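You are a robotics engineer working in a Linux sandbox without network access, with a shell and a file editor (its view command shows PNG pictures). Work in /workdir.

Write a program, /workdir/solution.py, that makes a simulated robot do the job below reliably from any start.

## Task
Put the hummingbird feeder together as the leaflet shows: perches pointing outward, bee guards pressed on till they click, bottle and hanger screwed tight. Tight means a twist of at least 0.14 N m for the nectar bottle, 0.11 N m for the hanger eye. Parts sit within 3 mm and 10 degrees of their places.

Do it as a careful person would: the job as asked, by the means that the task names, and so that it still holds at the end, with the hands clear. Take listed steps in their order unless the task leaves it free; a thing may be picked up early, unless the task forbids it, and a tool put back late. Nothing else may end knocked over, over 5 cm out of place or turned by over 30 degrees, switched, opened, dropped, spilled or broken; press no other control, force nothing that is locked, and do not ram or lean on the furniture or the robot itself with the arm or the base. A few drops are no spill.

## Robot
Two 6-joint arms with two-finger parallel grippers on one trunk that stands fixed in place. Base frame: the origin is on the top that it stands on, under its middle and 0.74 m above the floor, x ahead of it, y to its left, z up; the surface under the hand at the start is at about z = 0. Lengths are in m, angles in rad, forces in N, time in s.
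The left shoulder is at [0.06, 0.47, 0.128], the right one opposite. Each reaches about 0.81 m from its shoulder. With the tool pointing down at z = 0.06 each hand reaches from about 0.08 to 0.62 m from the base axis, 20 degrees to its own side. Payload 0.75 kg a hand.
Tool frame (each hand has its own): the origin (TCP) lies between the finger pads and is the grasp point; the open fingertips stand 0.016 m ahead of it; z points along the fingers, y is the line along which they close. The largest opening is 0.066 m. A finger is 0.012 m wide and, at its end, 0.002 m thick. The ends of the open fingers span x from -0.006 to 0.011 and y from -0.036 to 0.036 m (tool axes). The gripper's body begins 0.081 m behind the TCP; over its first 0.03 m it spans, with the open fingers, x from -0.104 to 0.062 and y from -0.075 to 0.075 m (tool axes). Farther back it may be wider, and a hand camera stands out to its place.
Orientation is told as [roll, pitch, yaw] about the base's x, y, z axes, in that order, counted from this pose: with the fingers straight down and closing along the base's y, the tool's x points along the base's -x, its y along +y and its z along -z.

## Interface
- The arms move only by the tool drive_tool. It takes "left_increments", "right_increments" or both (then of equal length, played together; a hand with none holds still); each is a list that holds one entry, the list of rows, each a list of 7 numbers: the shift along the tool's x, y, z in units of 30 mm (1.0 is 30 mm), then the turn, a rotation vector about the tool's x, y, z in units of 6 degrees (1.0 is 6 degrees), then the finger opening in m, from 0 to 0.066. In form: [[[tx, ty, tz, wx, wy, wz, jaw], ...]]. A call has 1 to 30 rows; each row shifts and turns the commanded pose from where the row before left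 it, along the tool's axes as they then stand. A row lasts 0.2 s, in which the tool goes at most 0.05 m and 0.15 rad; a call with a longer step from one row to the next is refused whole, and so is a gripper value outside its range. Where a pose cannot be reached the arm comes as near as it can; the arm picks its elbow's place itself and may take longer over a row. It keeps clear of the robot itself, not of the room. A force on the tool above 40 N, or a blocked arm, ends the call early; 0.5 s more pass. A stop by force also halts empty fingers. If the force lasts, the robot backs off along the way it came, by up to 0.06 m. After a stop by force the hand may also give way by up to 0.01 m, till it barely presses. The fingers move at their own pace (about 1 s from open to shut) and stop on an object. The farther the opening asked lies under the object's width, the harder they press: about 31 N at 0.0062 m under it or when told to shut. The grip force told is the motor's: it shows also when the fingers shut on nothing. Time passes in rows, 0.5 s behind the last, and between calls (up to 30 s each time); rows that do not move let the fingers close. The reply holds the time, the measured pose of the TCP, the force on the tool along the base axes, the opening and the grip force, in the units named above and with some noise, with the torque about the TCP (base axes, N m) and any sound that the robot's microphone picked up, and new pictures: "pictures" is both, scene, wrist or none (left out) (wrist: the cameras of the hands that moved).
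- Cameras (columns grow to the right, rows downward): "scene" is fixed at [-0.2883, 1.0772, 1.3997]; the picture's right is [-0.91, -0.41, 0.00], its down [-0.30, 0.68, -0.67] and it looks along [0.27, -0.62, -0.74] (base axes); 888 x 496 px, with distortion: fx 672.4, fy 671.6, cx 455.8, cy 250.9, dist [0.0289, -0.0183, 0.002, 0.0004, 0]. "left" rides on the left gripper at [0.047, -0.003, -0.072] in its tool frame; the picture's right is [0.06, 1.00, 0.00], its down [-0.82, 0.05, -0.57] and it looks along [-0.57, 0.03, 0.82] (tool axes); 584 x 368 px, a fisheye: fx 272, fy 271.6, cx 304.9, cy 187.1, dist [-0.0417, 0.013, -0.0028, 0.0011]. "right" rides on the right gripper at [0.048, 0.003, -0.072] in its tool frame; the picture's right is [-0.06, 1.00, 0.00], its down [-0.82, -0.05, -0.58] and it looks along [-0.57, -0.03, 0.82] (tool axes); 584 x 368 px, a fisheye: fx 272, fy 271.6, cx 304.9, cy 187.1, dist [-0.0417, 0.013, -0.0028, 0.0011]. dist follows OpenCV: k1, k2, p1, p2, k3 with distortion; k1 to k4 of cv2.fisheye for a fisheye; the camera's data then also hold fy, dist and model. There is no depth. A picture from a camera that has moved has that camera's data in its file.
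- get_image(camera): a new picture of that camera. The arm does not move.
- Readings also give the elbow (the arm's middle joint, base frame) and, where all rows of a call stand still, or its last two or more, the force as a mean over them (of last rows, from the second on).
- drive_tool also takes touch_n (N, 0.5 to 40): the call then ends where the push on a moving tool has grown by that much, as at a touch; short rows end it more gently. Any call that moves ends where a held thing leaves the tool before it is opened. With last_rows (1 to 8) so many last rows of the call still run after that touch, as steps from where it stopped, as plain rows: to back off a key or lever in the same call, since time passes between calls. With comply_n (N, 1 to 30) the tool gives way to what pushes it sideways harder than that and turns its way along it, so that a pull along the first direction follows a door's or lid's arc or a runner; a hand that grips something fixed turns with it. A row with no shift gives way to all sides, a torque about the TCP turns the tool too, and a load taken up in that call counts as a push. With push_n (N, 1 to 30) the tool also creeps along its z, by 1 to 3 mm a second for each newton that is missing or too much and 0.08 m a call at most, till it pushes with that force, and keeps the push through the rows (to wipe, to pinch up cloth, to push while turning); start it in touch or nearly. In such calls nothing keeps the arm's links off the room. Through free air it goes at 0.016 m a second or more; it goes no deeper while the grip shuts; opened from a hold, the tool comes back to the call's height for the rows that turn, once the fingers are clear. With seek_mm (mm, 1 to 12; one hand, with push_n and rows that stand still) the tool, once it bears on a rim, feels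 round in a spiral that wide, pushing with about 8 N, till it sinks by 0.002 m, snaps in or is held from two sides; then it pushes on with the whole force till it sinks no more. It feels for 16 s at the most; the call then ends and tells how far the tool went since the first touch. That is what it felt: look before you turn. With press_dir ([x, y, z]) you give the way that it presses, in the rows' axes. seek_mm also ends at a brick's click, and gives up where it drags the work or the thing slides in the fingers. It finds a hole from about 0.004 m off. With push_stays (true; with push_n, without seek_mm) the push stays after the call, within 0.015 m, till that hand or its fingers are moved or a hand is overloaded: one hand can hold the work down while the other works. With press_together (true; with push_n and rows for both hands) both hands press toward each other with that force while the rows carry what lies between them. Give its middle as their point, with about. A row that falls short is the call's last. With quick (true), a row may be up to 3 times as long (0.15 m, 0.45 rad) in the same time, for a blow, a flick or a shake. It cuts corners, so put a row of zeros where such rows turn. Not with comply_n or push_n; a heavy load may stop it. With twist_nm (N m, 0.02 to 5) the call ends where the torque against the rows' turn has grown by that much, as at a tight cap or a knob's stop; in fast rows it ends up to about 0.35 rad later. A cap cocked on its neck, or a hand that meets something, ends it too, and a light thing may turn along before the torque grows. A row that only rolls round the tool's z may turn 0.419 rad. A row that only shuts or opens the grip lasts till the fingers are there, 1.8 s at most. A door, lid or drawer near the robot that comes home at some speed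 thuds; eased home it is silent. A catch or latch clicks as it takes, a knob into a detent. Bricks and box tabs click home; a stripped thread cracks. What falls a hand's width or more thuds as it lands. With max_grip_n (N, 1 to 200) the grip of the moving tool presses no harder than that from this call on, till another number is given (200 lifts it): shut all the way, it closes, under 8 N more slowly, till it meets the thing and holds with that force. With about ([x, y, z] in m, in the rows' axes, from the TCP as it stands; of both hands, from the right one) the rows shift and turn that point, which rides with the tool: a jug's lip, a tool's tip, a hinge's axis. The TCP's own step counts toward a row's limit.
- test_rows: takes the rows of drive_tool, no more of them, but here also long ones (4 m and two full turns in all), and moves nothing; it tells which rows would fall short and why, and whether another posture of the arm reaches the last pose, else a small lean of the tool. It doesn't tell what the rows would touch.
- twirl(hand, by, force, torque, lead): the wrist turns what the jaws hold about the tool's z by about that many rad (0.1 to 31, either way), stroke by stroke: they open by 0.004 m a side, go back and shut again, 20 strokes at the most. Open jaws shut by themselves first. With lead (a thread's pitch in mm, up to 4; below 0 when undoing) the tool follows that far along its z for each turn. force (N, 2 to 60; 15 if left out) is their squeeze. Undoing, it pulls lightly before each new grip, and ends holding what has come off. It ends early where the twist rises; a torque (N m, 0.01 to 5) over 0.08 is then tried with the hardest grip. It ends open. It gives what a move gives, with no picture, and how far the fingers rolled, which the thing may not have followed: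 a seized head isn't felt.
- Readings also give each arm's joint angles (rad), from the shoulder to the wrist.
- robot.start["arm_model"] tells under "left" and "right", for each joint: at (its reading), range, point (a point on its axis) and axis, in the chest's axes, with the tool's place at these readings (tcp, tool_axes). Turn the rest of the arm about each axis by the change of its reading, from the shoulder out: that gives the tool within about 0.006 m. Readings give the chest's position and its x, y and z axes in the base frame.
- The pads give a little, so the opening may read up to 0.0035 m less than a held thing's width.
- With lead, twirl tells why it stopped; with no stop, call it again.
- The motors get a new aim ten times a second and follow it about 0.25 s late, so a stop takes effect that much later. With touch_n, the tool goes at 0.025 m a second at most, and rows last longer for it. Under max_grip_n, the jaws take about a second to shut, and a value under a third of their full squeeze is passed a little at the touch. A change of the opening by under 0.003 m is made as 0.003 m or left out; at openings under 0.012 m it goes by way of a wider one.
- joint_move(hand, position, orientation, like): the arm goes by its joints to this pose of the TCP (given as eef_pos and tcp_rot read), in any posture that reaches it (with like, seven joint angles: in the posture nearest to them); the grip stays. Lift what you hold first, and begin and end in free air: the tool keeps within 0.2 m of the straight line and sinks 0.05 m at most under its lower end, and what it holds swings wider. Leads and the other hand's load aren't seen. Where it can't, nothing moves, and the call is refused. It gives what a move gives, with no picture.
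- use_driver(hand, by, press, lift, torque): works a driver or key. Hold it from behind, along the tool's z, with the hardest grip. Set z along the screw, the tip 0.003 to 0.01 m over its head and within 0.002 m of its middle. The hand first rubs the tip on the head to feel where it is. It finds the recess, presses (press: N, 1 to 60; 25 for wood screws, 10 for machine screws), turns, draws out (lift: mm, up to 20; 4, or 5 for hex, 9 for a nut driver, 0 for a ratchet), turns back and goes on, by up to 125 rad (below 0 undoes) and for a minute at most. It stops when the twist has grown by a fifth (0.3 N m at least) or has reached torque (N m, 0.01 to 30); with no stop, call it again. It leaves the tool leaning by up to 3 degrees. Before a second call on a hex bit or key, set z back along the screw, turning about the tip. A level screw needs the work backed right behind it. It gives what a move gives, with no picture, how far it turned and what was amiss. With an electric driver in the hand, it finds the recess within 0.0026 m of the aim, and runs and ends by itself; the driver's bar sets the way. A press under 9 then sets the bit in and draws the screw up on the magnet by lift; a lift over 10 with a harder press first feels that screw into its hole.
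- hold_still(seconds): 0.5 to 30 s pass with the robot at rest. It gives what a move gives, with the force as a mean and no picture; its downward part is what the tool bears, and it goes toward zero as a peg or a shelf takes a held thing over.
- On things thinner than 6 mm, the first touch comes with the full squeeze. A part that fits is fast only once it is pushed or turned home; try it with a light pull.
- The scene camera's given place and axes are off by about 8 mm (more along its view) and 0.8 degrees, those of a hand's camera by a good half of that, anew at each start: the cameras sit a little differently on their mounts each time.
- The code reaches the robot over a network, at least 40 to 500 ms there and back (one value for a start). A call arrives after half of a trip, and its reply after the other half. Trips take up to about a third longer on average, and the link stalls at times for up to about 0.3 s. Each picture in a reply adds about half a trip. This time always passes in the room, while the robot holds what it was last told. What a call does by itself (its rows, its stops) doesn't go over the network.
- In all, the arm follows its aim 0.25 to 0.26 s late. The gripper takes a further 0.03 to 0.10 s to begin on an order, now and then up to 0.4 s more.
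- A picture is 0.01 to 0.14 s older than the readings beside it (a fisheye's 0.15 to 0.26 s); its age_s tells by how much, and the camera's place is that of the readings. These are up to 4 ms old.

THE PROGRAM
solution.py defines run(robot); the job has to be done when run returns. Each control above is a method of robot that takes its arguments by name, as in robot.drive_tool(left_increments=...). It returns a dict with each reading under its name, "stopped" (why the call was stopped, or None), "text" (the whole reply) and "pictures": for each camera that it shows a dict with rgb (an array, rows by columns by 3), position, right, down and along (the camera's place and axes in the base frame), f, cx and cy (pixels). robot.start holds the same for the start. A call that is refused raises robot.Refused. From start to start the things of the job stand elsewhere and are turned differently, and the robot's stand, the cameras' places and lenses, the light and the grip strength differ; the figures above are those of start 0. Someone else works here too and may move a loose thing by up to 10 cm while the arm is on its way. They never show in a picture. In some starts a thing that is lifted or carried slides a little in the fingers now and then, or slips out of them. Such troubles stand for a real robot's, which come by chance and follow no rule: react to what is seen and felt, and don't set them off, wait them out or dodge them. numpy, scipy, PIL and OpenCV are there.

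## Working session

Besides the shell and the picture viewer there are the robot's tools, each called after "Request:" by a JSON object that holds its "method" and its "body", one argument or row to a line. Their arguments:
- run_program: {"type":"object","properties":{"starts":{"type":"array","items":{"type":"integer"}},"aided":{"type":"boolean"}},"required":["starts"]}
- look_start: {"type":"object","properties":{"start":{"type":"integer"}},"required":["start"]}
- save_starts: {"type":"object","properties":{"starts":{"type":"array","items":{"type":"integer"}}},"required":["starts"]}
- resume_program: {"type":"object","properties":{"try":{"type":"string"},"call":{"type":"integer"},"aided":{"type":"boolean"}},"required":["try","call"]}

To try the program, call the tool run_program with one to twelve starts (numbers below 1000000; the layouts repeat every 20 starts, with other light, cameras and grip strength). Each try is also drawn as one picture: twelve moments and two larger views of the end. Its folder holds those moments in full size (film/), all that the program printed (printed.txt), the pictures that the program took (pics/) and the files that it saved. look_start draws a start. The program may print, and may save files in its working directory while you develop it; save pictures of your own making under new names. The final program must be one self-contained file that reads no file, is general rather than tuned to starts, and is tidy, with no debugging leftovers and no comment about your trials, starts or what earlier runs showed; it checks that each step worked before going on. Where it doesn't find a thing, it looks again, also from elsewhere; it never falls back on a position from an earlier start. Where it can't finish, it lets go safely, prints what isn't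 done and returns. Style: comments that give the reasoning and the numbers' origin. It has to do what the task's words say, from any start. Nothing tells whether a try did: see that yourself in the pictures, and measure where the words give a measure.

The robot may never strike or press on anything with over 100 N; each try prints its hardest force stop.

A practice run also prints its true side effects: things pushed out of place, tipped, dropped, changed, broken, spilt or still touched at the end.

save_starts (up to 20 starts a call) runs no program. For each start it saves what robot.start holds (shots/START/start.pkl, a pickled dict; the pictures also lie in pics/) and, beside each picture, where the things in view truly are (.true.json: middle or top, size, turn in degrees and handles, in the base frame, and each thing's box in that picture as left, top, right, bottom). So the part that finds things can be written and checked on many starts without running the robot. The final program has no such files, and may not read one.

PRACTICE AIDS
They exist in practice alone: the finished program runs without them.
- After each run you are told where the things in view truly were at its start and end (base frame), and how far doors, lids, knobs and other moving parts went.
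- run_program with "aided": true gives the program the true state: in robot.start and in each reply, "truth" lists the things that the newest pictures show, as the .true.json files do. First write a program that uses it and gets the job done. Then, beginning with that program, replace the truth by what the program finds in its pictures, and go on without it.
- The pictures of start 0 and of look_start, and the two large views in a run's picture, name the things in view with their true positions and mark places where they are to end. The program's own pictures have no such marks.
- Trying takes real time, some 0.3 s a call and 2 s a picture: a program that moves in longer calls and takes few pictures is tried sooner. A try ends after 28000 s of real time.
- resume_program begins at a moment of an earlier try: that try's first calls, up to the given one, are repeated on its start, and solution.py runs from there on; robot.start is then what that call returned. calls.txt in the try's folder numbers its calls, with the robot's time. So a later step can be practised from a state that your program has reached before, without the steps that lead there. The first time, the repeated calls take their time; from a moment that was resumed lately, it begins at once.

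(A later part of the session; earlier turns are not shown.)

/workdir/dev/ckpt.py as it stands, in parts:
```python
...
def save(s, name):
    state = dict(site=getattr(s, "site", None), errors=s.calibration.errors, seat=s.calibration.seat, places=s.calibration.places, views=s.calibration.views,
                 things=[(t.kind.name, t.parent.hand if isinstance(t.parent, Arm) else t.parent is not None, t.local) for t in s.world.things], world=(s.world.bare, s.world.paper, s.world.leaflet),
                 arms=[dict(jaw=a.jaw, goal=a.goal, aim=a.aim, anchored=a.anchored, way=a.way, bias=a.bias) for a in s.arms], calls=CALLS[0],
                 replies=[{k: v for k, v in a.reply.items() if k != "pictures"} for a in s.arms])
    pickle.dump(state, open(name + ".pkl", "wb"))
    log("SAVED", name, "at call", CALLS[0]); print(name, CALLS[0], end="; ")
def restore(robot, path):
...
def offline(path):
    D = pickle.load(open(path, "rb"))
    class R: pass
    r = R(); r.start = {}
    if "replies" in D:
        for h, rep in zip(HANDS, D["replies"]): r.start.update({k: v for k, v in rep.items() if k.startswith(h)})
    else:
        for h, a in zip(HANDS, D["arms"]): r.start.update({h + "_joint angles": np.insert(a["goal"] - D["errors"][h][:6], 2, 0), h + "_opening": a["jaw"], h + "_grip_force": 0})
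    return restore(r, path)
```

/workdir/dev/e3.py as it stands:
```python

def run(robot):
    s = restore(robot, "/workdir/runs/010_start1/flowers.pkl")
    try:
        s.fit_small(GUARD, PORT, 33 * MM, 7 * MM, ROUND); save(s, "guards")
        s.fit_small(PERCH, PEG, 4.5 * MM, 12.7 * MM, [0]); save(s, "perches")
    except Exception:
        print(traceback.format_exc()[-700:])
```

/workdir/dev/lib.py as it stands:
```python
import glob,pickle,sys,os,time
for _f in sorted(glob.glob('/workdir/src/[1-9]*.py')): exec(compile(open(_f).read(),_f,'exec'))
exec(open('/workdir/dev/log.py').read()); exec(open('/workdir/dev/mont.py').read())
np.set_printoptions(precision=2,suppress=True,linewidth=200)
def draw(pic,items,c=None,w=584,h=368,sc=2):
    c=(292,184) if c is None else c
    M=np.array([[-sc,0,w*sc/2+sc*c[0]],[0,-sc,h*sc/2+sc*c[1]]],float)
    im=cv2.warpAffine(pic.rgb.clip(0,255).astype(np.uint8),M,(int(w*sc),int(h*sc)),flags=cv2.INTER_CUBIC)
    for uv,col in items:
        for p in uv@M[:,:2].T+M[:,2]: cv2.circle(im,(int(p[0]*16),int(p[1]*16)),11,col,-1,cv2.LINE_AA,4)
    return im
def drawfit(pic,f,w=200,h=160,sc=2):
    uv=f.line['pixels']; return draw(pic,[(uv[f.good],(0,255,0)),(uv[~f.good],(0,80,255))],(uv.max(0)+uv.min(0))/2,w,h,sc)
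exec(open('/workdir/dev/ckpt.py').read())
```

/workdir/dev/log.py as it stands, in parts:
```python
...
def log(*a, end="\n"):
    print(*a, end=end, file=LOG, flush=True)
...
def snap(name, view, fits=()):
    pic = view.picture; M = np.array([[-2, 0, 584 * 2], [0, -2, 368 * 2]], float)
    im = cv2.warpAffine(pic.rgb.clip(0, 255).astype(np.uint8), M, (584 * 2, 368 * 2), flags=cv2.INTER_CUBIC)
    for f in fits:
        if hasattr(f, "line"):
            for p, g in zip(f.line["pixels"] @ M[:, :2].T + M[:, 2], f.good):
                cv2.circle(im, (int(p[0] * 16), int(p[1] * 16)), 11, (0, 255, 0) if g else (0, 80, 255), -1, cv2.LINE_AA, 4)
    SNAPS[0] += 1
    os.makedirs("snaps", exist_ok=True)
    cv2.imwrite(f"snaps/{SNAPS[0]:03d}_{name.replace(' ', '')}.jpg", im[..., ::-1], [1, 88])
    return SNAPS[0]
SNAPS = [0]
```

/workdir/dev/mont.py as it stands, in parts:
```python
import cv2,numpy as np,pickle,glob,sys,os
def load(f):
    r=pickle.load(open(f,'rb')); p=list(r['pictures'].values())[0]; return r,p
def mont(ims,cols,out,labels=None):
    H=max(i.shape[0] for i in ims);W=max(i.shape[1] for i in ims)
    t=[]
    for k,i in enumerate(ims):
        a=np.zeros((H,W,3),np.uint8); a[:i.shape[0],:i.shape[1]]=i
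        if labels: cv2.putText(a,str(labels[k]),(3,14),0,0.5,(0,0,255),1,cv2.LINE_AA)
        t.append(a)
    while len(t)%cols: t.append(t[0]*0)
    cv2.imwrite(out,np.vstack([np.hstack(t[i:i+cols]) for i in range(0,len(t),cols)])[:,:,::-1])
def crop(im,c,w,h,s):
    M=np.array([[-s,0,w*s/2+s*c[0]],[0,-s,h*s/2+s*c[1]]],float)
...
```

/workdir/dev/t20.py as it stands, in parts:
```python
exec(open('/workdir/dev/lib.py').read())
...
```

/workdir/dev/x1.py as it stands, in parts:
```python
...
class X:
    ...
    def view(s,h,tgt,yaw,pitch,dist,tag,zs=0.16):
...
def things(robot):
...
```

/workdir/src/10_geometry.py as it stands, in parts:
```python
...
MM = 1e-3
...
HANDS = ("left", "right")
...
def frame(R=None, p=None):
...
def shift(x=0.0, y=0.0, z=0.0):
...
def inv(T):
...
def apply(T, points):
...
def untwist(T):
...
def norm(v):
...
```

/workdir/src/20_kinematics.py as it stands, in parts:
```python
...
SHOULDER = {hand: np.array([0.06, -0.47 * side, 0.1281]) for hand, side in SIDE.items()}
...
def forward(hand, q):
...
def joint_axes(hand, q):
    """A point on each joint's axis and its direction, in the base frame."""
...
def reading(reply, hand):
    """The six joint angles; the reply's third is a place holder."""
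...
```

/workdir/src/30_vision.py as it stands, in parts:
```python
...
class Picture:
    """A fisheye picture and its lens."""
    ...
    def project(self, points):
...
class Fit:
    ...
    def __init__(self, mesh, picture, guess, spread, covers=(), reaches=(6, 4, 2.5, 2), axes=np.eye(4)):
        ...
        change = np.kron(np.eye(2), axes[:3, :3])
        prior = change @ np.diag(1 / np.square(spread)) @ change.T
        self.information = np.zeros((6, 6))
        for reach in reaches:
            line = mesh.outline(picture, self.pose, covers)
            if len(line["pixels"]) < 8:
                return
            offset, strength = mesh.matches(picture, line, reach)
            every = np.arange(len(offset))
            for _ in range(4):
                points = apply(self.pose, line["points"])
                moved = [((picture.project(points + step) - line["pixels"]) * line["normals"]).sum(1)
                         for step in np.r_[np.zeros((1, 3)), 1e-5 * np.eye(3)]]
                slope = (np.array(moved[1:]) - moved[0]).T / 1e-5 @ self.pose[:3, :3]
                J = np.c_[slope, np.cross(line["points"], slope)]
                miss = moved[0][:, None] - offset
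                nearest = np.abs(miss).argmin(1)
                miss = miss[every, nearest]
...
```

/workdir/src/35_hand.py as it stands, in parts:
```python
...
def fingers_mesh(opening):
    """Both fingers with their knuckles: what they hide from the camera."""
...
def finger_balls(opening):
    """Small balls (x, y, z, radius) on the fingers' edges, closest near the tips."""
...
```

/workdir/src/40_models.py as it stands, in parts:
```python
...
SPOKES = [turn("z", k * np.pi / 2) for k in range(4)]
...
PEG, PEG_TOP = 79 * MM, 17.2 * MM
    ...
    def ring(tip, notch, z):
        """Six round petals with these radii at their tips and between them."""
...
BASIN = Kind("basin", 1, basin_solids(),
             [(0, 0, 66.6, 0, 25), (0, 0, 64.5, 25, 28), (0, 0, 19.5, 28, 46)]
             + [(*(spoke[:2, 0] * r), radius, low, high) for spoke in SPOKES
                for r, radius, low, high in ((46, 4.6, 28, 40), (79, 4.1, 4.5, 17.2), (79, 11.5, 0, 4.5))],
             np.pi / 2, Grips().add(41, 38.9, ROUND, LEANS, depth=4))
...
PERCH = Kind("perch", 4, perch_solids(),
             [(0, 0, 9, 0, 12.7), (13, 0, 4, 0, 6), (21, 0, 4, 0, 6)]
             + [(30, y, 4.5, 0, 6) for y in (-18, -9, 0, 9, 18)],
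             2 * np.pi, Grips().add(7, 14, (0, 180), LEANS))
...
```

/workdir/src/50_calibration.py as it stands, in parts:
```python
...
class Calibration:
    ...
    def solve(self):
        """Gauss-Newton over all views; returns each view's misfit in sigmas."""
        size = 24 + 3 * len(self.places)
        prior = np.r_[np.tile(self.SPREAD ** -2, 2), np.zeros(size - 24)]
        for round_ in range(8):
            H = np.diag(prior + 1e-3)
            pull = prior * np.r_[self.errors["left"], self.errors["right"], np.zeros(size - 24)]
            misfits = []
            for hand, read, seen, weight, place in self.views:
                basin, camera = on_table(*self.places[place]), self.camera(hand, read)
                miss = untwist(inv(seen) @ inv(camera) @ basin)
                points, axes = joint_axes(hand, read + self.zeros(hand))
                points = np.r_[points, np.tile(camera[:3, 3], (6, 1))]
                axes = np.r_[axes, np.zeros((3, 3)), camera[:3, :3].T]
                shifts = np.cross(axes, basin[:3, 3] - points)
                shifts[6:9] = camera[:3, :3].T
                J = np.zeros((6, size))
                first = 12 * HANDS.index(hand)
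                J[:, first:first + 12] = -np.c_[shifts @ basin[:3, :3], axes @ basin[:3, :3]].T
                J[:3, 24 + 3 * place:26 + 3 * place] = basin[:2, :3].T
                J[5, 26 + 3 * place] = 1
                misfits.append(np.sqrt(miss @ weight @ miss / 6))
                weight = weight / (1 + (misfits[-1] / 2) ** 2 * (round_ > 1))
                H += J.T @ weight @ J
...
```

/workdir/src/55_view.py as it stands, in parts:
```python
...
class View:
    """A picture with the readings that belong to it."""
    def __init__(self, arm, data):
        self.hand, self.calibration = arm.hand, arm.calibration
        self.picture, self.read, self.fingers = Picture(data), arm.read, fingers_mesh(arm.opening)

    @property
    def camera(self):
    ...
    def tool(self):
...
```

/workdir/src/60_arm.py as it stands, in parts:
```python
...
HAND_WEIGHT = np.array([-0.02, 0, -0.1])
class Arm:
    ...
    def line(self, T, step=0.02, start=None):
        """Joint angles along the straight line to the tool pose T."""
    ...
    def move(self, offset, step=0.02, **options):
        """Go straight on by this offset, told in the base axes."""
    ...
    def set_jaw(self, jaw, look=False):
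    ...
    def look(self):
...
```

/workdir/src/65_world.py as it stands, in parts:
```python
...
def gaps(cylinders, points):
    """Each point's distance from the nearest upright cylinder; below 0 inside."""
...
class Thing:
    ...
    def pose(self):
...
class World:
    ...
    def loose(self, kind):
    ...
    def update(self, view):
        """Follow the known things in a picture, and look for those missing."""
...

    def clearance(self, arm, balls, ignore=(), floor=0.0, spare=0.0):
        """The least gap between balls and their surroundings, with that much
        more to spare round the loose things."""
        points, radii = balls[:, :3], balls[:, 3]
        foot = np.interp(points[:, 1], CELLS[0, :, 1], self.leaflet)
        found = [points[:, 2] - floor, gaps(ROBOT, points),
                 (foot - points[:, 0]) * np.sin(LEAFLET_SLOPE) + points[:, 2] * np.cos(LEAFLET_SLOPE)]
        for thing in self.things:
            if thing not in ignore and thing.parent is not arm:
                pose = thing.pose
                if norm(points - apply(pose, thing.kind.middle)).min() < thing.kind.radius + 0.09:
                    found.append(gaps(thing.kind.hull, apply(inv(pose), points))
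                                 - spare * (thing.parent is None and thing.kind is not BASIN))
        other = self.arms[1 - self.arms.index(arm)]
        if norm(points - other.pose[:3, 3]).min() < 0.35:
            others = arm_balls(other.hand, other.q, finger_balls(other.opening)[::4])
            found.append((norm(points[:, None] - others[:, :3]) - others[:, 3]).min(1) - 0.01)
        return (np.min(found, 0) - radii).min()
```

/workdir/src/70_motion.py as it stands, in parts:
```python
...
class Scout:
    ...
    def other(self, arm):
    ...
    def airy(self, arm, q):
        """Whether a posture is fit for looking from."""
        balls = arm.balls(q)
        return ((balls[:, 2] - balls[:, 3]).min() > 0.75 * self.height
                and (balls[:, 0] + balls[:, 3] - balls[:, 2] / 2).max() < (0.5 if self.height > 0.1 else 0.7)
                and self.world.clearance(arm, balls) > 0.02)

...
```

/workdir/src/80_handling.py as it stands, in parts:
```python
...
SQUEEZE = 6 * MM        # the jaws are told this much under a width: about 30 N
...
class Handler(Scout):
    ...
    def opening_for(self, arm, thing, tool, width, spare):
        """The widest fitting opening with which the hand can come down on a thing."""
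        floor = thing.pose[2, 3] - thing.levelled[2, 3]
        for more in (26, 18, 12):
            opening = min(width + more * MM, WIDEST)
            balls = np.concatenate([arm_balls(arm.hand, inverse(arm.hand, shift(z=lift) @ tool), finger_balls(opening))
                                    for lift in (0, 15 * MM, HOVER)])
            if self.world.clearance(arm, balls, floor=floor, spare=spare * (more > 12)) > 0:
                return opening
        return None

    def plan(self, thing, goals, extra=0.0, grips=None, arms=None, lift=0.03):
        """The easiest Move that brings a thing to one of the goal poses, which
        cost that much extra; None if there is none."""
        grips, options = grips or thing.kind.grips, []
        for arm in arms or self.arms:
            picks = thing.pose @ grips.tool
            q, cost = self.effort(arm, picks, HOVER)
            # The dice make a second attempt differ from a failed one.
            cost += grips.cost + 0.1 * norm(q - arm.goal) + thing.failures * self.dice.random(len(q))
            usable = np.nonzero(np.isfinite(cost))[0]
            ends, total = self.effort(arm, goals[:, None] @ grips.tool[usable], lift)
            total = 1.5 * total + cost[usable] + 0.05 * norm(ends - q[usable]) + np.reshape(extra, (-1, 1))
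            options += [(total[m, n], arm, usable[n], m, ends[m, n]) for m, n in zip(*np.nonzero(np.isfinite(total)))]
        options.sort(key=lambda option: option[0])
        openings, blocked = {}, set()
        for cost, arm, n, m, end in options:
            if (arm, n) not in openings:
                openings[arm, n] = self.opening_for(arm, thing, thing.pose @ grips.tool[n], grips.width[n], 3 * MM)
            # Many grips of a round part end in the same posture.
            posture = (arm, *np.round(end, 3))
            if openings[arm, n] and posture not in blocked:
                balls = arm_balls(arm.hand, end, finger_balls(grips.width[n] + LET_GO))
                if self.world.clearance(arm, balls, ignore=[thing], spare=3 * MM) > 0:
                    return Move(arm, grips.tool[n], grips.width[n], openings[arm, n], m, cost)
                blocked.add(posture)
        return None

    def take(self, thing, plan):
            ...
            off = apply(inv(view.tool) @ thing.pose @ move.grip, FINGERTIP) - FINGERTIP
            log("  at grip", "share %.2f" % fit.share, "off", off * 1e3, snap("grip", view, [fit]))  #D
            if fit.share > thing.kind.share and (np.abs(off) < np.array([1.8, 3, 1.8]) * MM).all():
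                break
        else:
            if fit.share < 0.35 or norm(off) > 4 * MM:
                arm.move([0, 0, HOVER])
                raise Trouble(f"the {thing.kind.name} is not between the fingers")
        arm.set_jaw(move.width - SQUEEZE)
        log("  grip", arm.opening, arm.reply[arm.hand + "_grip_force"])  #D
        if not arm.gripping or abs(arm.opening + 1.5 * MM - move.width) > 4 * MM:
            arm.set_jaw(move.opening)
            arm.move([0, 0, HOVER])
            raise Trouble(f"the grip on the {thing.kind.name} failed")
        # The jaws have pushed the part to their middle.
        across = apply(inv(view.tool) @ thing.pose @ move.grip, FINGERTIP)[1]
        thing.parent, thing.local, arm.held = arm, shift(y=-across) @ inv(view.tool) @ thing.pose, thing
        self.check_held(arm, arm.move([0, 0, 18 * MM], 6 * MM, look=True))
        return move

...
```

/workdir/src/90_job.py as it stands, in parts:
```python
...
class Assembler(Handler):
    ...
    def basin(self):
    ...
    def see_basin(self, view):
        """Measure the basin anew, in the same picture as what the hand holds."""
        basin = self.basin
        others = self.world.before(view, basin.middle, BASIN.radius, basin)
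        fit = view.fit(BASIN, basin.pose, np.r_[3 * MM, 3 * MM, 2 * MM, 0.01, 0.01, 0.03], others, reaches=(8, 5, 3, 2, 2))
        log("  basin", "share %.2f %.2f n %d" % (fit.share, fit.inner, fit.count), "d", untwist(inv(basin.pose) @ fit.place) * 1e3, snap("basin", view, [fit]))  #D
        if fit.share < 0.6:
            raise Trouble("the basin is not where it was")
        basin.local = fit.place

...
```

Request:
{"method": "resume_program", "body": {
  "try": "010_start1",
  "call": 165,
  "aided": true
}}

```text
start 1: the program ran to its end; ended at 486 s after 0 calls; force stops 0; side effects: none; picture: runs/011_start1/film.png
truly, at the start (base frame, m): feeder basin middle [0.363, 0.059, 0.023], turned -4.0 degrees; feeder flower middle [0.348, 0.358, 0.005], turned -146.0 degrees; feeder perch middle [0.474, 0.23, 0.007], turned -147.0 degrees; feeder flower middle [0.27, 0.231, 0.005], turned 33.0 degrees; feeder perch middle [0.221, 0.419, 0.007], turned 115.0 degrees; feeder flower middle [0.409, -0.114, 0.005], turned -7.0 degrees; feeder perch middle [0.591, 0.309, 0.007], turned -138.0 degrees; feeder flower middle [0.218, 0.128, 0.005], turned -43.0 degrees; feeder perch middle [0.506, 0.088, 0.007], turned 71.0 degrees; ant moat middle [0.406, -0.187, 0.012], turned -69.0 degrees; bee guard middle [0.445, -0.301, 0.008], turned -177.0 degrees; bee guard middle [0.471, -0.086, 0.008], turned -141.0 degrees; bee guard middle [0.327, -0.079, 0.008], turned 33.0 degrees; bee guard middle [0.608, -0.238, 0.008], turned -133.0 degrees; nectar bottle middle [0.271, -0.229, 0.028], turned -97.0 degrees; hanger eye middle [0.507, -0.381, 0.007], turned -149.0 degrees
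truly, at the end (base frame, m): feeder basin middle [0.215, -0.013, 0.023], turned -44.0 degrees; feeder flower middle [0.246, 0.02, 0.033], turned 176.0 degrees; feeder perch middle [0.474, 0.23, 0.007], turned -147.0 degrees; feeder flower middle [0.181, 0.018, 0.033], turned 6.0 degrees; feeder perch middle [0.221, 0.419, 0.007], turned 115.0 degrees; feeder flower middle [0.247, -0.045, 0.033], turned 6.0 degrees; feeder perch middle [0.591, 0.309, 0.007], turned -138.0 degrees; feeder flower middle [0.183, -0.047, 0.033], turned -63.0 degrees; feeder perch middle [0.506, 0.088, 0.007], turned 71.0 degrees; ant moat middle [0.406, -0.187, 0.012], turned -69.0 degrees; bee guard middle [0.445, -0.301, 0.008], turned -177.0 degrees; bee guard middle [0.471, -0.086, 0.008], turned -141.0 degrees; bee guard middle [0.327, -0.079, 0.008], turned 33.0 degrees; nectar bottle middle [0.271, -0.229, 0.028], turned -97.0 degrees; hanger eye middle [0.507, -0.381, 0.007], turned -149.0 degrees; bottle drying block middle [0.33, -0.335, 0.011], turned -90.0 degrees
Traceback (most recent call last):
  File "solution.py", line 1693, in run
    s.fit_small(GUARD, PORT, 33 * MM, 7 * MM, ROUND); save(s, "guards")
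    ~~~~~~~~~~~^^^^^^^^^^^^^^^^^^^^^^^^^^^^^^^^^^^^^
  File "solution.py", line 1612, in fit_small
    move = self.take(thing, lambda: self.plan(thing, self.basin.pose @ seats))
  File "solution.py", line 1395, in take
    raise Trouble(f"no way to take the {thing.kind.name}")
<run_path>.Trouble: no way to take the bee guard
```

```bash
cd /workdir && python3 - <<'E'
s=open('/workdir/src/65_world.py').read()
s=s.replace("def clearance(self, arm, balls, ignore=(), floor=0.0, spare=0.0):","def clearance(self, arm, balls, ignore=(), floor=0.0, spare=0.0, alone=False):")
s=s.replace('''more to spare round the loose things."""''','''more to spare round the loose things. alone: the other arm will make way."""''')
s=s.replace("if norm(points - other.pose[:3, 3]).min() < 0.35:","if not alone and norm(points - other.pose[:3, 3]).min() < 0.35:")
open('/workdir/src/65_world.py','w').write(s)
s=open('/workdir/src/80_handling.py').read()
s=s.replace("spare=spare * (more > 12))","spare=spare * (more > 12), alone=True)").replace("ignore=[thing], spare=3 * MM)","ignore=[thing], spare=3 * MM, alone=True)")
open('/workdir/src/80_handling.py','w').write(s)
s=open('/workdir/src/70_motion.py').read()
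s=s.replace("self.world.clearance(arm, balls) > 0.02","self.world.clearance(arm, balls, alone=True) > 0.02")
open('/workdir/src/70_motion.py','w').write(s)
E
dev/build.sh dev/log.py dev/ckpt.py dev/e3.py; python3 dev/t20.py | head -9
```

```text
1696 solution.py
[9.   9.   9.   9.   9.   9.   9.   9.   9.   9.   9.   0.61 0.61 0.61]
[ 0.32 -0.08  0.01] [0. 0. 1.] ('right', np.float64(0.19159890385817913), np.float64(0.0413)) 0.1697838306427002
429 350
[ 0.44 -0.3   0.01] [ 0. -0.  1.] ('right', np.float64(0.1726310137843382), np.float64(0.0413)) 0.135650634765625
448 386
[ 0.61 -0.24  0.01] [ 0. -0.  1.] ('right', np.float64(0.6727845081164863), np.float64(0.0413)) 0.05219435691833496
186 166
[ 0.47 -0.08  0.01] [ 0. -0.  1.] ('right', np.float64(0.4373530206569225), np.float64(0.0413)) 0.12616586685180664
298 276
```

Request:
{"method": "resume_program", "body": {
  "try": "010_start1",
  "call": 165,
  "aided": true
}}

```text
start 1: the program ran to its end; ended at 512 s after 9 calls; force stops 0; side effects: feeder guard1 is still touched; picture: runs/012_start1/film.png
truly, at the start (base frame, m): feeder basin middle [0.363, 0.059, 0.023], turned -4.0 degrees; feeder flower middle [0.348, 0.358, 0.005], turned -146.0 degrees; feeder perch middle [0.474, 0.23, 0.007], turned -147.0 degrees; feeder flower middle [0.27, 0.231, 0.005], turned 33.0 degrees; feeder perch middle [0.221, 0.419, 0.007], turned 115.0 degrees; feeder flower middle [0.409, -0.114, 0.005], turned -7.0 degrees; feeder perch middle [0.591, 0.309, 0.007], turned -138.0 degrees; feeder flower middle [0.218, 0.128, 0.005], turned -43.0 degrees; feeder perch middle [0.506, 0.088, 0.007], turned 71.0 degrees; ant moat middle [0.406, -0.187, 0.012], turned -69.0 degrees; bee guard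 middle [0.445, -0.301, 0.008], turned -177.0 degrees; bee guard middle [0.471, -0.086, 0.008], turned -141.0 degrees; bee guard middle [0.327, -0.079, 0.008], turned 33.0 degrees; bee guard middle [0.608, -0.238, 0.008], turned -133.0 degrees; nectar bottle middle [0.271, -0.229, 0.028], turned -97.0 degrees; hanger eye middle [0.507, -0.381, 0.007], turned -149.0 degrees
truly, at the end (base frame, m): feeder basin middle [0.215, -0.013, 0.023], turned -44.0 degrees; feeder flower middle [0.246, 0.02, 0.033], turned 176.0 degrees; feeder perch middle [0.474, 0.23, 0.007], turned -147.0 degrees; feeder flower middle [0.181, 0.018, 0.033], turned 6.0 degrees; feeder flower middle [0.247, -0.045, 0.033], turned 6.0 degrees; feeder perch middle [0.591, 0.309, 0.007], turned -138.0 degrees; feeder flower middle [0.183, -0.047, 0.033], turned -63.0 degrees; feeder perch middle [0.506, 0.088, 0.007], turned 71.0 degrees; ant moat middle [0.406, -0.187, 0.012], turned -69.0 degrees; bee guard middle [0.245, -0.05, 0.061], turned -131.0 degrees; bee guard middle [0.471, -0.086, 0.008], turned -141.0 degrees; bee guard middle [0.327, -0.079, 0.008], turned 33.0 degrees; bee guard middle [0.608, -0.238, 0.008], turned -133.0 degrees; nectar bottle middle [0.271, -0.229, 0.028], turned -97.0 degrees; hanger eye middle [0.507, -0.381, 0.007], turned -149.0 degrees; bottle drying block middle [0.33, -0.335, 0.011], turned -90.0 degrees
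Traceback (most recent call last):
  File "solution.py", line 1693, in run
    s.fit_small(GUARD, PORT, 33 * MM, 7 * MM, ROUND); save(s, "guards")
    ~~~~~~~~~~~^^^^^^^^^^^^^^^^^^^^^^^^^^^^^^^^^^^^^
  File "solution.py", line 1614, in fit_small
    home = self.line_up(arm, seat, entry)
  File "solution.py", line 1589, in line_up
    self.see_basin(view)
    ~~~~~~~~~~~~~~^^^^^^
  File "solution.py", line 1575, in see_basin
    raise Trouble("the basin is not where it was")
<run_path>.Trouble: the basin is not where it was
```

```bash
cd /workdir && d=$(ls -d runs/* | tail -1); grep -v "^search\|  basin\|  held" $d/log.txt | cut -c1-150 | head -90
```

```text
hover bee guard right cost 0.2 q [ 0.42  0.31  1.69 -0.    1.14 -0.1 ] True 1
  at grip share 0.93 off [-0.295 -0.348 -0.133] 2
  grip 0.014 28.6
```

```bash
cd /workdir && tail -4 runs/012_start1/log.txt | cut -c1-200; cat > dev/sm.py <<'E'
import sys,glob,cv2,numpy as np
exec(open('/workdir/dev/mont.py').read())
# sm.py run scale cols crop(x0,y0,x1,y1|-) numbers...
run,sc,cols,cr=sys.argv[1],float(sys.argv[2]),int(sys.argv[3]),sys.argv[4]
ims=[];lab=[]
for n in sys.argv[5:]:
    r=run
    if ':' in n: r,n=n.split(':')
    f=glob.glob(f'/workdir/runs/{r}/snaps/{int(n):03d}_*')[0]; im=cv2.imread(f)[...,::-1]
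    if cr!='-': x0,y0,x1,y1=map(int,cr.split(',')); im=im[y0:y1,x0:x1]
    ims.append(cv2.resize(im,None,fx=sc,fy=sc,interpolation=cv2.INTER_AREA if sc<1 else cv2.INTER_CUBIC)); lab.append(r[-6:]+' '+f.split('/')[-1][:-4])
mont(ims,cols,'/workdir/pics/a.png',lab)
E
python3 dev/sm.py 012_start1 0.8 2 250,130,950,736 4 5
```

```text
  grip 0.014 28.6
  held share 0.95 0.68 n 35 d [-1.565 -0.176 -3.724] [ 0.4 -4.   0.1] 3
  held share 0.92 0.68 n 33 d [ 0.02   0.003 -0.224] [ 0.2 -0.6 -0. ] 4
  basin share 0.35 0.51 n 75 d [ -0.295  -0.43   -0.409  14.981  -1.747 -15.888] 5
```

View /workdir/pics/a.png

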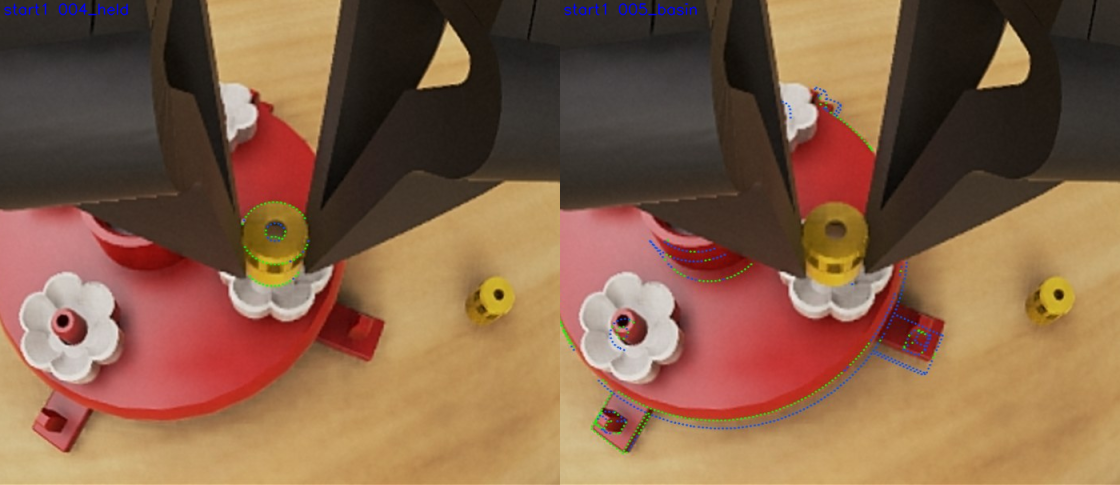

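```bash
cd /workdir && python3 dev/sm.py 012_start1 1.5 4 460,300,720,560 2 3 010_start1:7 010_start1:8
```

```text
(no output)
```

View /workdir/pics/a.png

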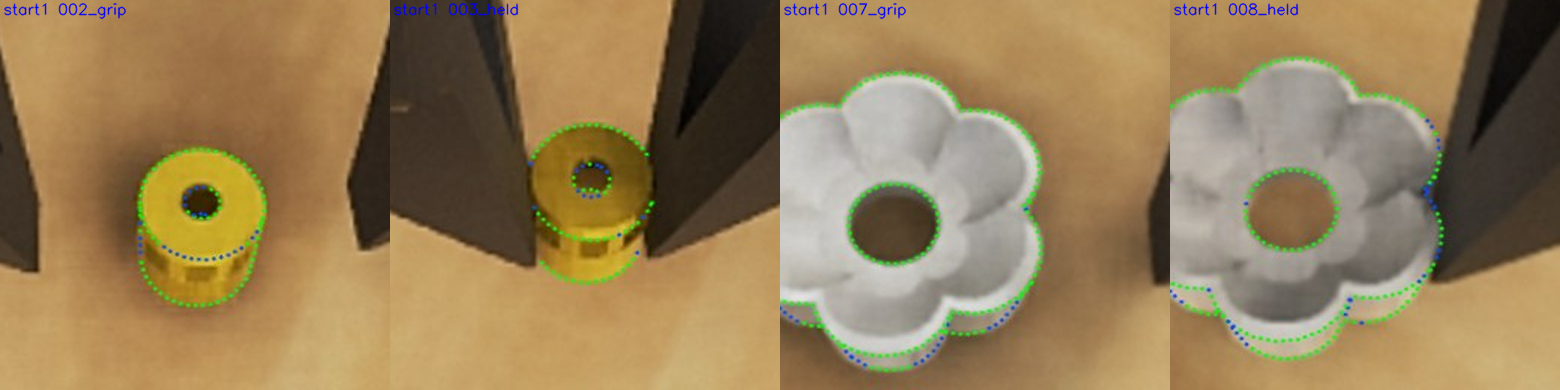

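```bash
cd /workdir && python3 - <<'E'
s=open('/workdir/src/30_vision.py').read()
s=s.replace("""            every = np.arange(len(offset))
""","""            if reach > 4.5 and line["outer"].sum() > 25:
                # From afar only the outer contour tells by its colours which edge is which.
                strength = strength * line["outer"][:, None]
            every = np.arange(len(offset))
""")
open('/workdir/src/30_vision.py','w').write(s)
s=open('/workdir/src/90_job.py').read()
a=s.index("        fit = view.fit(BASIN, basin.pose"); b=s.index('        log("  basin"')
s=s[:a]+'''        fits = []
        for guess in [basin.levelled, basin.pose] + [frame(p=sign * 4 * MM * axis) @ basin.levelled
                                                     for axis in np.eye(3) for sign in (1, -1)]:
            fits.append(view.fit(BASIN, guess, np.r_[4 * MM, 4 * MM, 3 * MM, 0.01, 0.01, 0.04], others,
                                 reaches=(10, 7, 5, 3, 2, 2)))
            if fits[-1].share > 0.78:
                break
        fit = max(fits, key=lambda fit: fit.share + fit.inner / 2)
'''+s[b:]
s=s.replace('"share %.2f %.2f n %d" % (fit.share, fit.inner, fit.count), "d", untwist(inv(basin.pose) @ fit.place) * 1e3','"share %.2f %.2f n %d tries %d" % (fit.share, fit.inner, fit.count, len(fits)), "z %.1f" % (fit.place[2, 3] * 1e3), "d", (untwist(inv(basin.pose) @ fit.place) * 1e3).round(1)')
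open('/workdir/src/90_job.py','w').write(s)
s=open('/workdir/src/80_handling.py').read()
s=s.replace('''        arm.set_jaw(move.width - SQUEEZE)
        log("  grip", arm.opening, arm.reply[arm.hand + "_grip_force"])  #D
''','''        arm.set_jaw(move.width - SQUEEZE)
        v2 = arm.look(); f2 = v2.fit(thing.kind, thing.pose, thing.kind.spread * [0.4, 0.4, 1, 3, 3, 0.3])  #D
        log("  grip", arm.opening, arm.reply[arm.hand + "_grip_force"], "arm moved", (untwist(inv(view.tool) @ arm.pose) * 1e3).round(1), "part moved", "%.2f" % f2.share, (untwist(inv(thing.pose) @ f2.place) * 1e3).round(1), snap("shut", v2, [f2]))  #D
''')
open('/workdir/src/80_handling.py','w').write(s)
s=open('/workdir/dev/log.py').read()
s=s.replace("    SNAPS[0] += 1\n","    SNAPS[0] += 1; LAST[:] = [view]\n")+"LAST = []\n"
open('/workdir/dev/log.py','w').write(s)
s=open('/workdir/dev/ckpt.py').read()
s=s.replace("""    pickle.dump(state, open""","""    if LAST:
        v = LAST[0]; state["view"] = dict(hand=v.hand, read=v.read, picture={k: x for k, x in v.picture.__dict__.items() if k != "masks"}, opening=v.opening)
    pickle.dump(state, open""")
s=s.replace("    return restore(r, path)","""    s = restore(r, path)
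    if "view" in D:
        v = s.view = View.__new__(View); d = D["view"]; v.hand, v.read, v.calibration, v.opening, v.fingers = d["hand"], d["read"], s.calibration, d["opening"], fingers_mesh(d["opening"])
        v.picture = Picture.__new__(Picture); v.picture.__dict__.update(d["picture"], masks={})
    return s""")
open('/workdir/dev/ckpt.py','w').write(s)
s=open('/workdir/src/55_view.py').read()
s=s.replace("fingers_mesh(arm.opening)\n","fingers_mesh(arm.opening)\n        self.opening = arm.opening  #D\n")
open('/workdir/src/55_view.py','w').write(s)
E
sed -i 's/        print(traceback.format_exc()\[-700:\])/        print(traceback.format_exc()[-500:]); save(s, "fail")/' dev/e3.py
dev/build.sh dev/log.py dev/ckpt.py dev/e3.py
```

```text
1715 solution.py
```

Request:
{"method": "resume_program", "body": {
  "try": "010_start1",
  "call": 165,
  "aided": true
}}

```text
start 1: the program ran to its end; ended at 760 s after 140 calls; force stops 0; side effects: none; picture: runs/013_start1/film.png
truly, at the start (base frame, m): feeder basin middle [0.363, 0.059, 0.023], turned -4.0 degrees; feeder flower middle [0.348, 0.358, 0.005], turned -146.0 degrees; feeder perch middle [0.474, 0.23, 0.007], turned -147.0 degrees; feeder flower middle [0.27, 0.231, 0.005], turned 33.0 degrees; feeder perch middle [0.221, 0.419, 0.007], turned 115.0 degrees; feeder flower middle [0.409, -0.114, 0.005], turned -7.0 degrees; feeder perch middle [0.591, 0.309, 0.007], turned -138.0 degrees; feeder flower middle [0.218, 0.128, 0.005], turned -43.0 degrees; feeder perch middle [0.506, 0.088, 0.007], turned 71.0 degrees; ant moat middle [0.406, -0.187, 0.012], turned -69.0 degrees; bee guard middle [0.445, -0.301, 0.008], turned -177.0 degrees; bee guard middle [0.471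, -0.086, 0.008], turned -141.0 degrees; bee guard middle [0.327, -0.079, 0.008], turned 33.0 degrees; bee guard middle [0.608, -0.238, 0.008], turned -133.0 degrees; nectar bottle middle [0.271, -0.229, 0.028], turned -97.0 degrees; hanger eye middle [0.507, -0.381, 0.007], turned -149.0 degrees
truly, at the end (base frame, m): feeder basin middle [0.209, -0.02, 0.023], turned -41.0 degrees; feeder flower middle [0.238, 0.015, 0.033], turned 177.0 degrees; feeder perch middle [0.474, 0.23, 0.007], turned -147.0 degrees; feeder flower middle [0.175, 0.011, 0.033], turned 9.0 degrees; feeder flower middle [0.243, -0.049, 0.033], turned 9.0 degrees; feeder perch middle [0.591, 0.309, 0.007], turned -138.0 degrees; feeder flower middle [0.179, -0.054, 0.033], turned -61.0 degrees; feeder perch middle [0.506, 0.088, 0.007], turned 71.0 degrees; ant moat middle [0.406, -0.187, 0.012], turned -69.0 degrees; bee guard middle [0.244, -0.05, 0.041], turned -124.0 degrees; bee guard middle [0.174, 0.01, 0.041], turned -103.0 degrees; bee guard middle [0.179, -0.054, 0.041], turned 54.0 degrees; bee guard middle [0.239, 0.015, 0.041], turned -89.0 degrees; nectar bottle middle [0.271, -0.229, 0.028], turned -97.0 degrees; hanger eye middle [0.507, -0.381, 0.007], turned -149.0 degrees; bottle drying block middle [0.33, -0.335, 0.011], turned -90.0 degrees
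guards 301; Traceback (most recent call last):
  File "solution.py", line 1713, in run
    s.fit_small(PERCH, PEG, 4.5 * MM, 12.7 * MM, [0]); save(s, "perches")
    ~~~~~~~~~~~^^^^^^^^^^^^^^^^^^^^^^^^^^^^^^^^^^^^^^
  File "solution.py", line 1624, in fit_small
    move = self.take(thing, lambda: self.plan(thing, self.basin.pose @ seats))
  File "solution.py", line 1399, in take
    raise Trouble(f"no way to take the {thing.kind.name}")
<run_path>.Trouble: no way to take the perch

fail 301;
```

```bash
cd /workdir && d=$(ls -d runs/* | tail -1); grep -v "^search" $d/log.txt | cut -c1-160 | head -34
```

```text
hover bee guard right cost 0.2 q [ 0.42  0.31  1.69 -0.    1.14 -0.1 ] True 1
  at grip share 0.97 off [ 0.607 -1.263 -0.771] 2
  grip 0.014 23.8 arm moved [ 0.   0.   1.   0.3 -3.   0. ] part moved 0.93 [ 0.1  0.7 -1.  -9.8 15.3 -0. ] 3
  held share 1.00 0.89 n 39 d [-0.506 -0.557  0.033] [-0.1  2.4 -0.2] 4
  held share 0.97 0.76 n 39 d [-0.049  0.02   0.052] [-0.2  0.   0.1] 5
  basin share 0.95 0.87 n 207 tries 1 z -0.4 d [  1.4   0.5  -0.8 -23.2  47.   19.3] 6
  line up [-5.514 -1.146 20.394]
  held share 0.93 0.68 n 37 d [0.009 0.031 0.009] [-0.  -0.   0.1] 7
  basin share 0.97 0.87 n 218 tries 1 z -0.6 d [-0.1  0.3 -0.2  2.2  0.7  1.2] 8
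  line up [ 0.722  0.454 10.532]
  held share 0.93 0.71 n 37 d [ 0.02  -0.043 -0.058] [ 0.   0.  -0.1] 9
  basin share 0.96 0.86 n 217 tries 1 z -0.4 d [ 0.2 -0.6  0.2 -1.9 -0.   1.1] 10
  line up [ 0.617 -0.046  9.738]
  down [-0.475  0.616 -1.048] [1.3, 2.8, 5.3]
  press [-0.32   0.983 -1.03 ] [2.3, 2.3, 10.7]
  press [-0.165  1.351 -1.012] [-0.6, -2.9, 10.7]
  press [-0.334  0.951 -1.573] [-0.2, -0.9, 15.1]
  press [ 0.132  2.053 -1.515] [-1.0, -0.2, 16.8]
  press [ 0.53   2.996 -1.402] [-0.8, -1.5, 20.3]
  press [ 1.058  4.246 -1.849] [-1.1, -2.8, 22.6]
   text: heard: snap
  press [ 1.527  4.449 -3.824] [-1.4, -2.1, 23.8]
  press [ 1.836  5.183 -3.765] [-1.6, -4.7, 24.4]
  held share 0.77 0.97 n 30 d [ 0.219  0.004 -0.82 ] [-0.   4.2 -0. ] 11
  basin share 0.90 0.84 n 224 tries 1 z 0.6 d [ -3.7  -0.7   1.  -13.5  12.7  -0.6] 12
  in seat [ 0.969  0.174 -2.508]
  basin share 0.97 0.84 n 225 tries 1 z -0.4 d [  0.1   0.4  -1.   13.8 -13.1   2.6] 13
  seated share 1.00 0.74 [-0.078 -0.079  0.956] [ 0.2 -3.1  0.2] 14
hover bee guard right cost 0.7 q [ 0.42  0.85  0.78 -0.03  1.35  0.16] True 15
  at grip share 0.94 off [-0.357 -0.734 -0.538] 16
  grip 0.0143 29.6 arm moved [ 0.4  0.   2.  -0.4 -2.  -0.2] part moved 1.00 [ 0.9  0.5  0.2 -1.5 23.7 -0. ] 17
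  held share 0.97 0.85 n 37 d [-1.652 -0.538 -1.562] [-0.3  2.1  0.3] 18
  held share 0.97 0.85 n 37 d [ 0.066 -0.009 -0.071] [-0.1  0.2  0.2] 19
  basin share 1.00 0.89 n 129 tries 1 z -0.8 d [ 0.1 -0.6 -0.4 -1.4  3.8  1.2] 20
```

```bash
cd /workdir
cat > dev/t21.py <<'E'
exec(open('/workdir/dev/lib.py').read())
for f in sorted(glob.glob('/workdir/runs/008*/data.pkl')):
    D=pickle.load(open(f,'rb'))
    for H in HANDS:
        X=[];Y=[];S=[]
        for nm,h,r in D['shots']:
            if h!=H: continue
            q=reading(r,h); L=[l for l in D['log'] if l[0]==h and np.allclose(l[1],q)]
            if not L: continue
            P,A=joint_axes(h,q); T=forward(h,q); F=np.array(r[h+'_mean force']); M=np.array(r[h+'_wrist_torque'])
            tau=np.cross(A,T[:3,3]-P)@F+A@M
            X.append(tau); Y.append(L[0][2]-q); S.append([np.cross(A,p-P)[:,2] for p in (P[4],apply(T,HAND_WEIGHT))])
        X,Y,S=map(np.array,(X,Y,S)); out=[]
        for j in range(6):
            A=np.c_[X[:,j],S[:,0,j],S[:,1,j],np.ones(len(X))]; c=np.linalg.lstsq(A,Y[:,j],rcond=None)[0]; out.append('%.1f(%.1f)'%(c[0]*1e3,(Y[:,j]-A@c).std()*1e3))
        print(f[-18:-9],H,len(X),out,X.std(0).round(2))
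s=offline('runs/013_start1/fail.pkl')
seats=np.array([sp@shift(PEG,0,.0045) for sp in SPOKES])
for t in s.world.loose(PERCH):
    m=s.plan(t,s.basin.pose@seats); print(t.middle,m and (m.arm.hand,m.cost,m.opening))
for n in range(0,11):
  G=PERCH.grips.tool[n]; B=finger_balls(.021); P=apply(s.basin.pose@seats[0]@G,B[:,:3])
  print(n,round((gaps(BASIN.hull,apply(inv(s.basin.pose),P))-B[:,3]).min()*1e3,1),end='; ')
E
python3 dev/t21.py; grep "snap\|seated" runs/013_start1/log.txt; grep -c press runs/013_start1/log.txt
```

```text
8_start12 left 25 ['-9.0(4.4)', '-0.9(6.4)', '-3.9(4.4)', '-0.5(2.6)', '1.8(4.3)', '-85.5(4.7)'] [0.24 0.53 1.1  0.17 0.77 0.06]
8_start12 right 41 ['0.3(4.2)', '-3.2(8.6)', '-3.5(6.3)', '2.8(2.5)', '0.9(4.0)', '-72.0(3.8)'] [0.39 0.79 1.64 0.2  1.15 0.08]
8_start14 left 33 ['-4.8(4.6)', '-3.8(8.3)', '-3.8(6.9)', '1.8(3.7)', '0.0(4.5)', '-59.7(4.4)'] [0.36 0.82 1.17 0.16 1.03 0.06]
8_start14 right 34 ['-7.7(3.7)', '-3.0(4.5)', '-2.6(4.7)', '2.2(3.1)', '-0.0(2.9)', '-47.8(5.3)'] [0.2  0.66 1.27 0.18 0.75 0.07]
8_start18 left 26 ['-2.2(4.8)', '-4.4(9.2)', '-2.1(5.0)', '3.6(3.2)', '-0.3(3.4)', '-35.6(4.4)'] [0.29 0.69 1.15 0.14 1.05 0.06]
8_start18 right 39 ['-3.5(3.8)', '1.0(10.0)', '-3.1(8.8)', '-4.3(2.8)', '0.2(5.6)', '-63.4(5.2)'] [0.42 0.91 1.81 0.18 1.35 0.07]
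08_start4 left 26 ['-5.6(4.2)', '0.1(10.9)', '-5.4(10.1)', '1.8(2.6)', '1.7(6.4)', '-65.7(4.4)'] [0.27 0.93 1.41 0.14 1.23 0.06]
08_start4 right 38 ['-5.6(3.3)', '-1.9(4.1)', '-4.6(5.0)', '2.6(3.2)', '1.2(4.5)', '-35.4(4.5)'] [0.22 0.7  1.36 0.17 0.6  0.05]
[0.5  0.09 0.01] ('left', np.float64(1.102150985676048), np.float64(0.04))
[0.58 0.32 0.01] ('left', np.float64(0.32508361712826295), np.float64(0.04))
[0.47 0.23 0.  ] ('left', np.float64(0.23690976323279597), np.float64(0.04))
[0.21 0.42 0.01] None
0 -8.4; 1 -7.3; 2 -4.3; 3 -1.6; 4 1.1; 5 3.3; 6 2.5; 7 1.7; 8 1.1; 9 0.7; 10 0.4;    text: heard: snap
  seated share 1.00 0.74 [-0.078 -0.079  0.956] [ 0.2 -3.1  0.2] 14
   text: heard: snap
  seated share 0.90 0.68 [ 0.004 -0.178  0.108] [-0.5 -3.8  1.6] 32
   text: heard: snap
  seated share 0.93 0.77 [-0.107 -0.367  0.537] [-0.6 -3.8 -0.5] 44
   text: heard: snap
  seated share 1.00 0.62 [-0.073 -0.064  0.684] [ 0.6 -3.1 -0.8] 56
32
```

```bash
cd /workdir && ls runs/010_start1/pics | head -8; cat > dev/t22.py <<'E'
exec(open('/workdir/dev/lib.py').read())
import json
from PIL import Image
ims=[]
c=[]
for f in sorted(glob.glob('runs/01[0]_start*/pics/*t.json')+glob.glob('runs/009_start*/pics/*t.json')):
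    d=json.load(open(f)); h='left' if 'left' in f else 'right'
    R=np.array([d['right'],d['down'],d['along']]).T; C=frame(R,d['position'])
    for H in HANDS:
        p=apply(inv(C),np.r_[SHOULDER[H][:2],0.05]); a=np.arccos(p[2]/norm(p))
        if abs(np.arctan2(p[1],p[2]))<.45 and a<.8: c.append((norm(p),f,H))
c.sort(); print(len(c),c[:6])
for _,f,H in c[:4]:
    d=json.load(open(f)); d['rgb']=np.array(Image.open(f[:-5]+'.png'))[...,:3]; pic=Picture(d); C=frame(np.array([d['right'],d['down'],d['along']]).T,d['position'])
    a=np.arange(60)*np.pi/30; ring=lambda r,z: pic.project(apply(inv(C),np.c_[SHOULDER[H][0]+r*np.cos(a),SHOULDER[H][1]+r*np.sin(a),np.full(60,z)]))
    ims.append(draw(pic,[(ring(.105,0),(0,255,0)),(ring(.07,.07),(0,200,255))],None,584,368,1.2))
mont(ims,2,'pics/a.png')
E
python3 dev/t22.py
```

```text
000_left.json
000_left.png
000_right.json
000_right.png
000_scene.json
000_scene.png
004_left.json
004_left.png
30 [(np.float64(0.2795974996500192), 'runs/009_start1/pics/063_right.json', 'right'), (np.float64(0.29335217991825635), 'runs/009_start5/pics/057_left.json', 'left'), (np.float64(0.29379892561974014), 'runs/010_start5/pics/057_left.json', 'left'), (np.float64(0.5615636683698305), 'runs/010_start1/pics/100_right.json', 'right'), (np.float64(0.6099395404333), 'runs/010_start1/pics/103_right.json', 'left'), (np.float64(0.610241699081605), 'runs/010_start5/pics/130_left.json', 'right')]
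```

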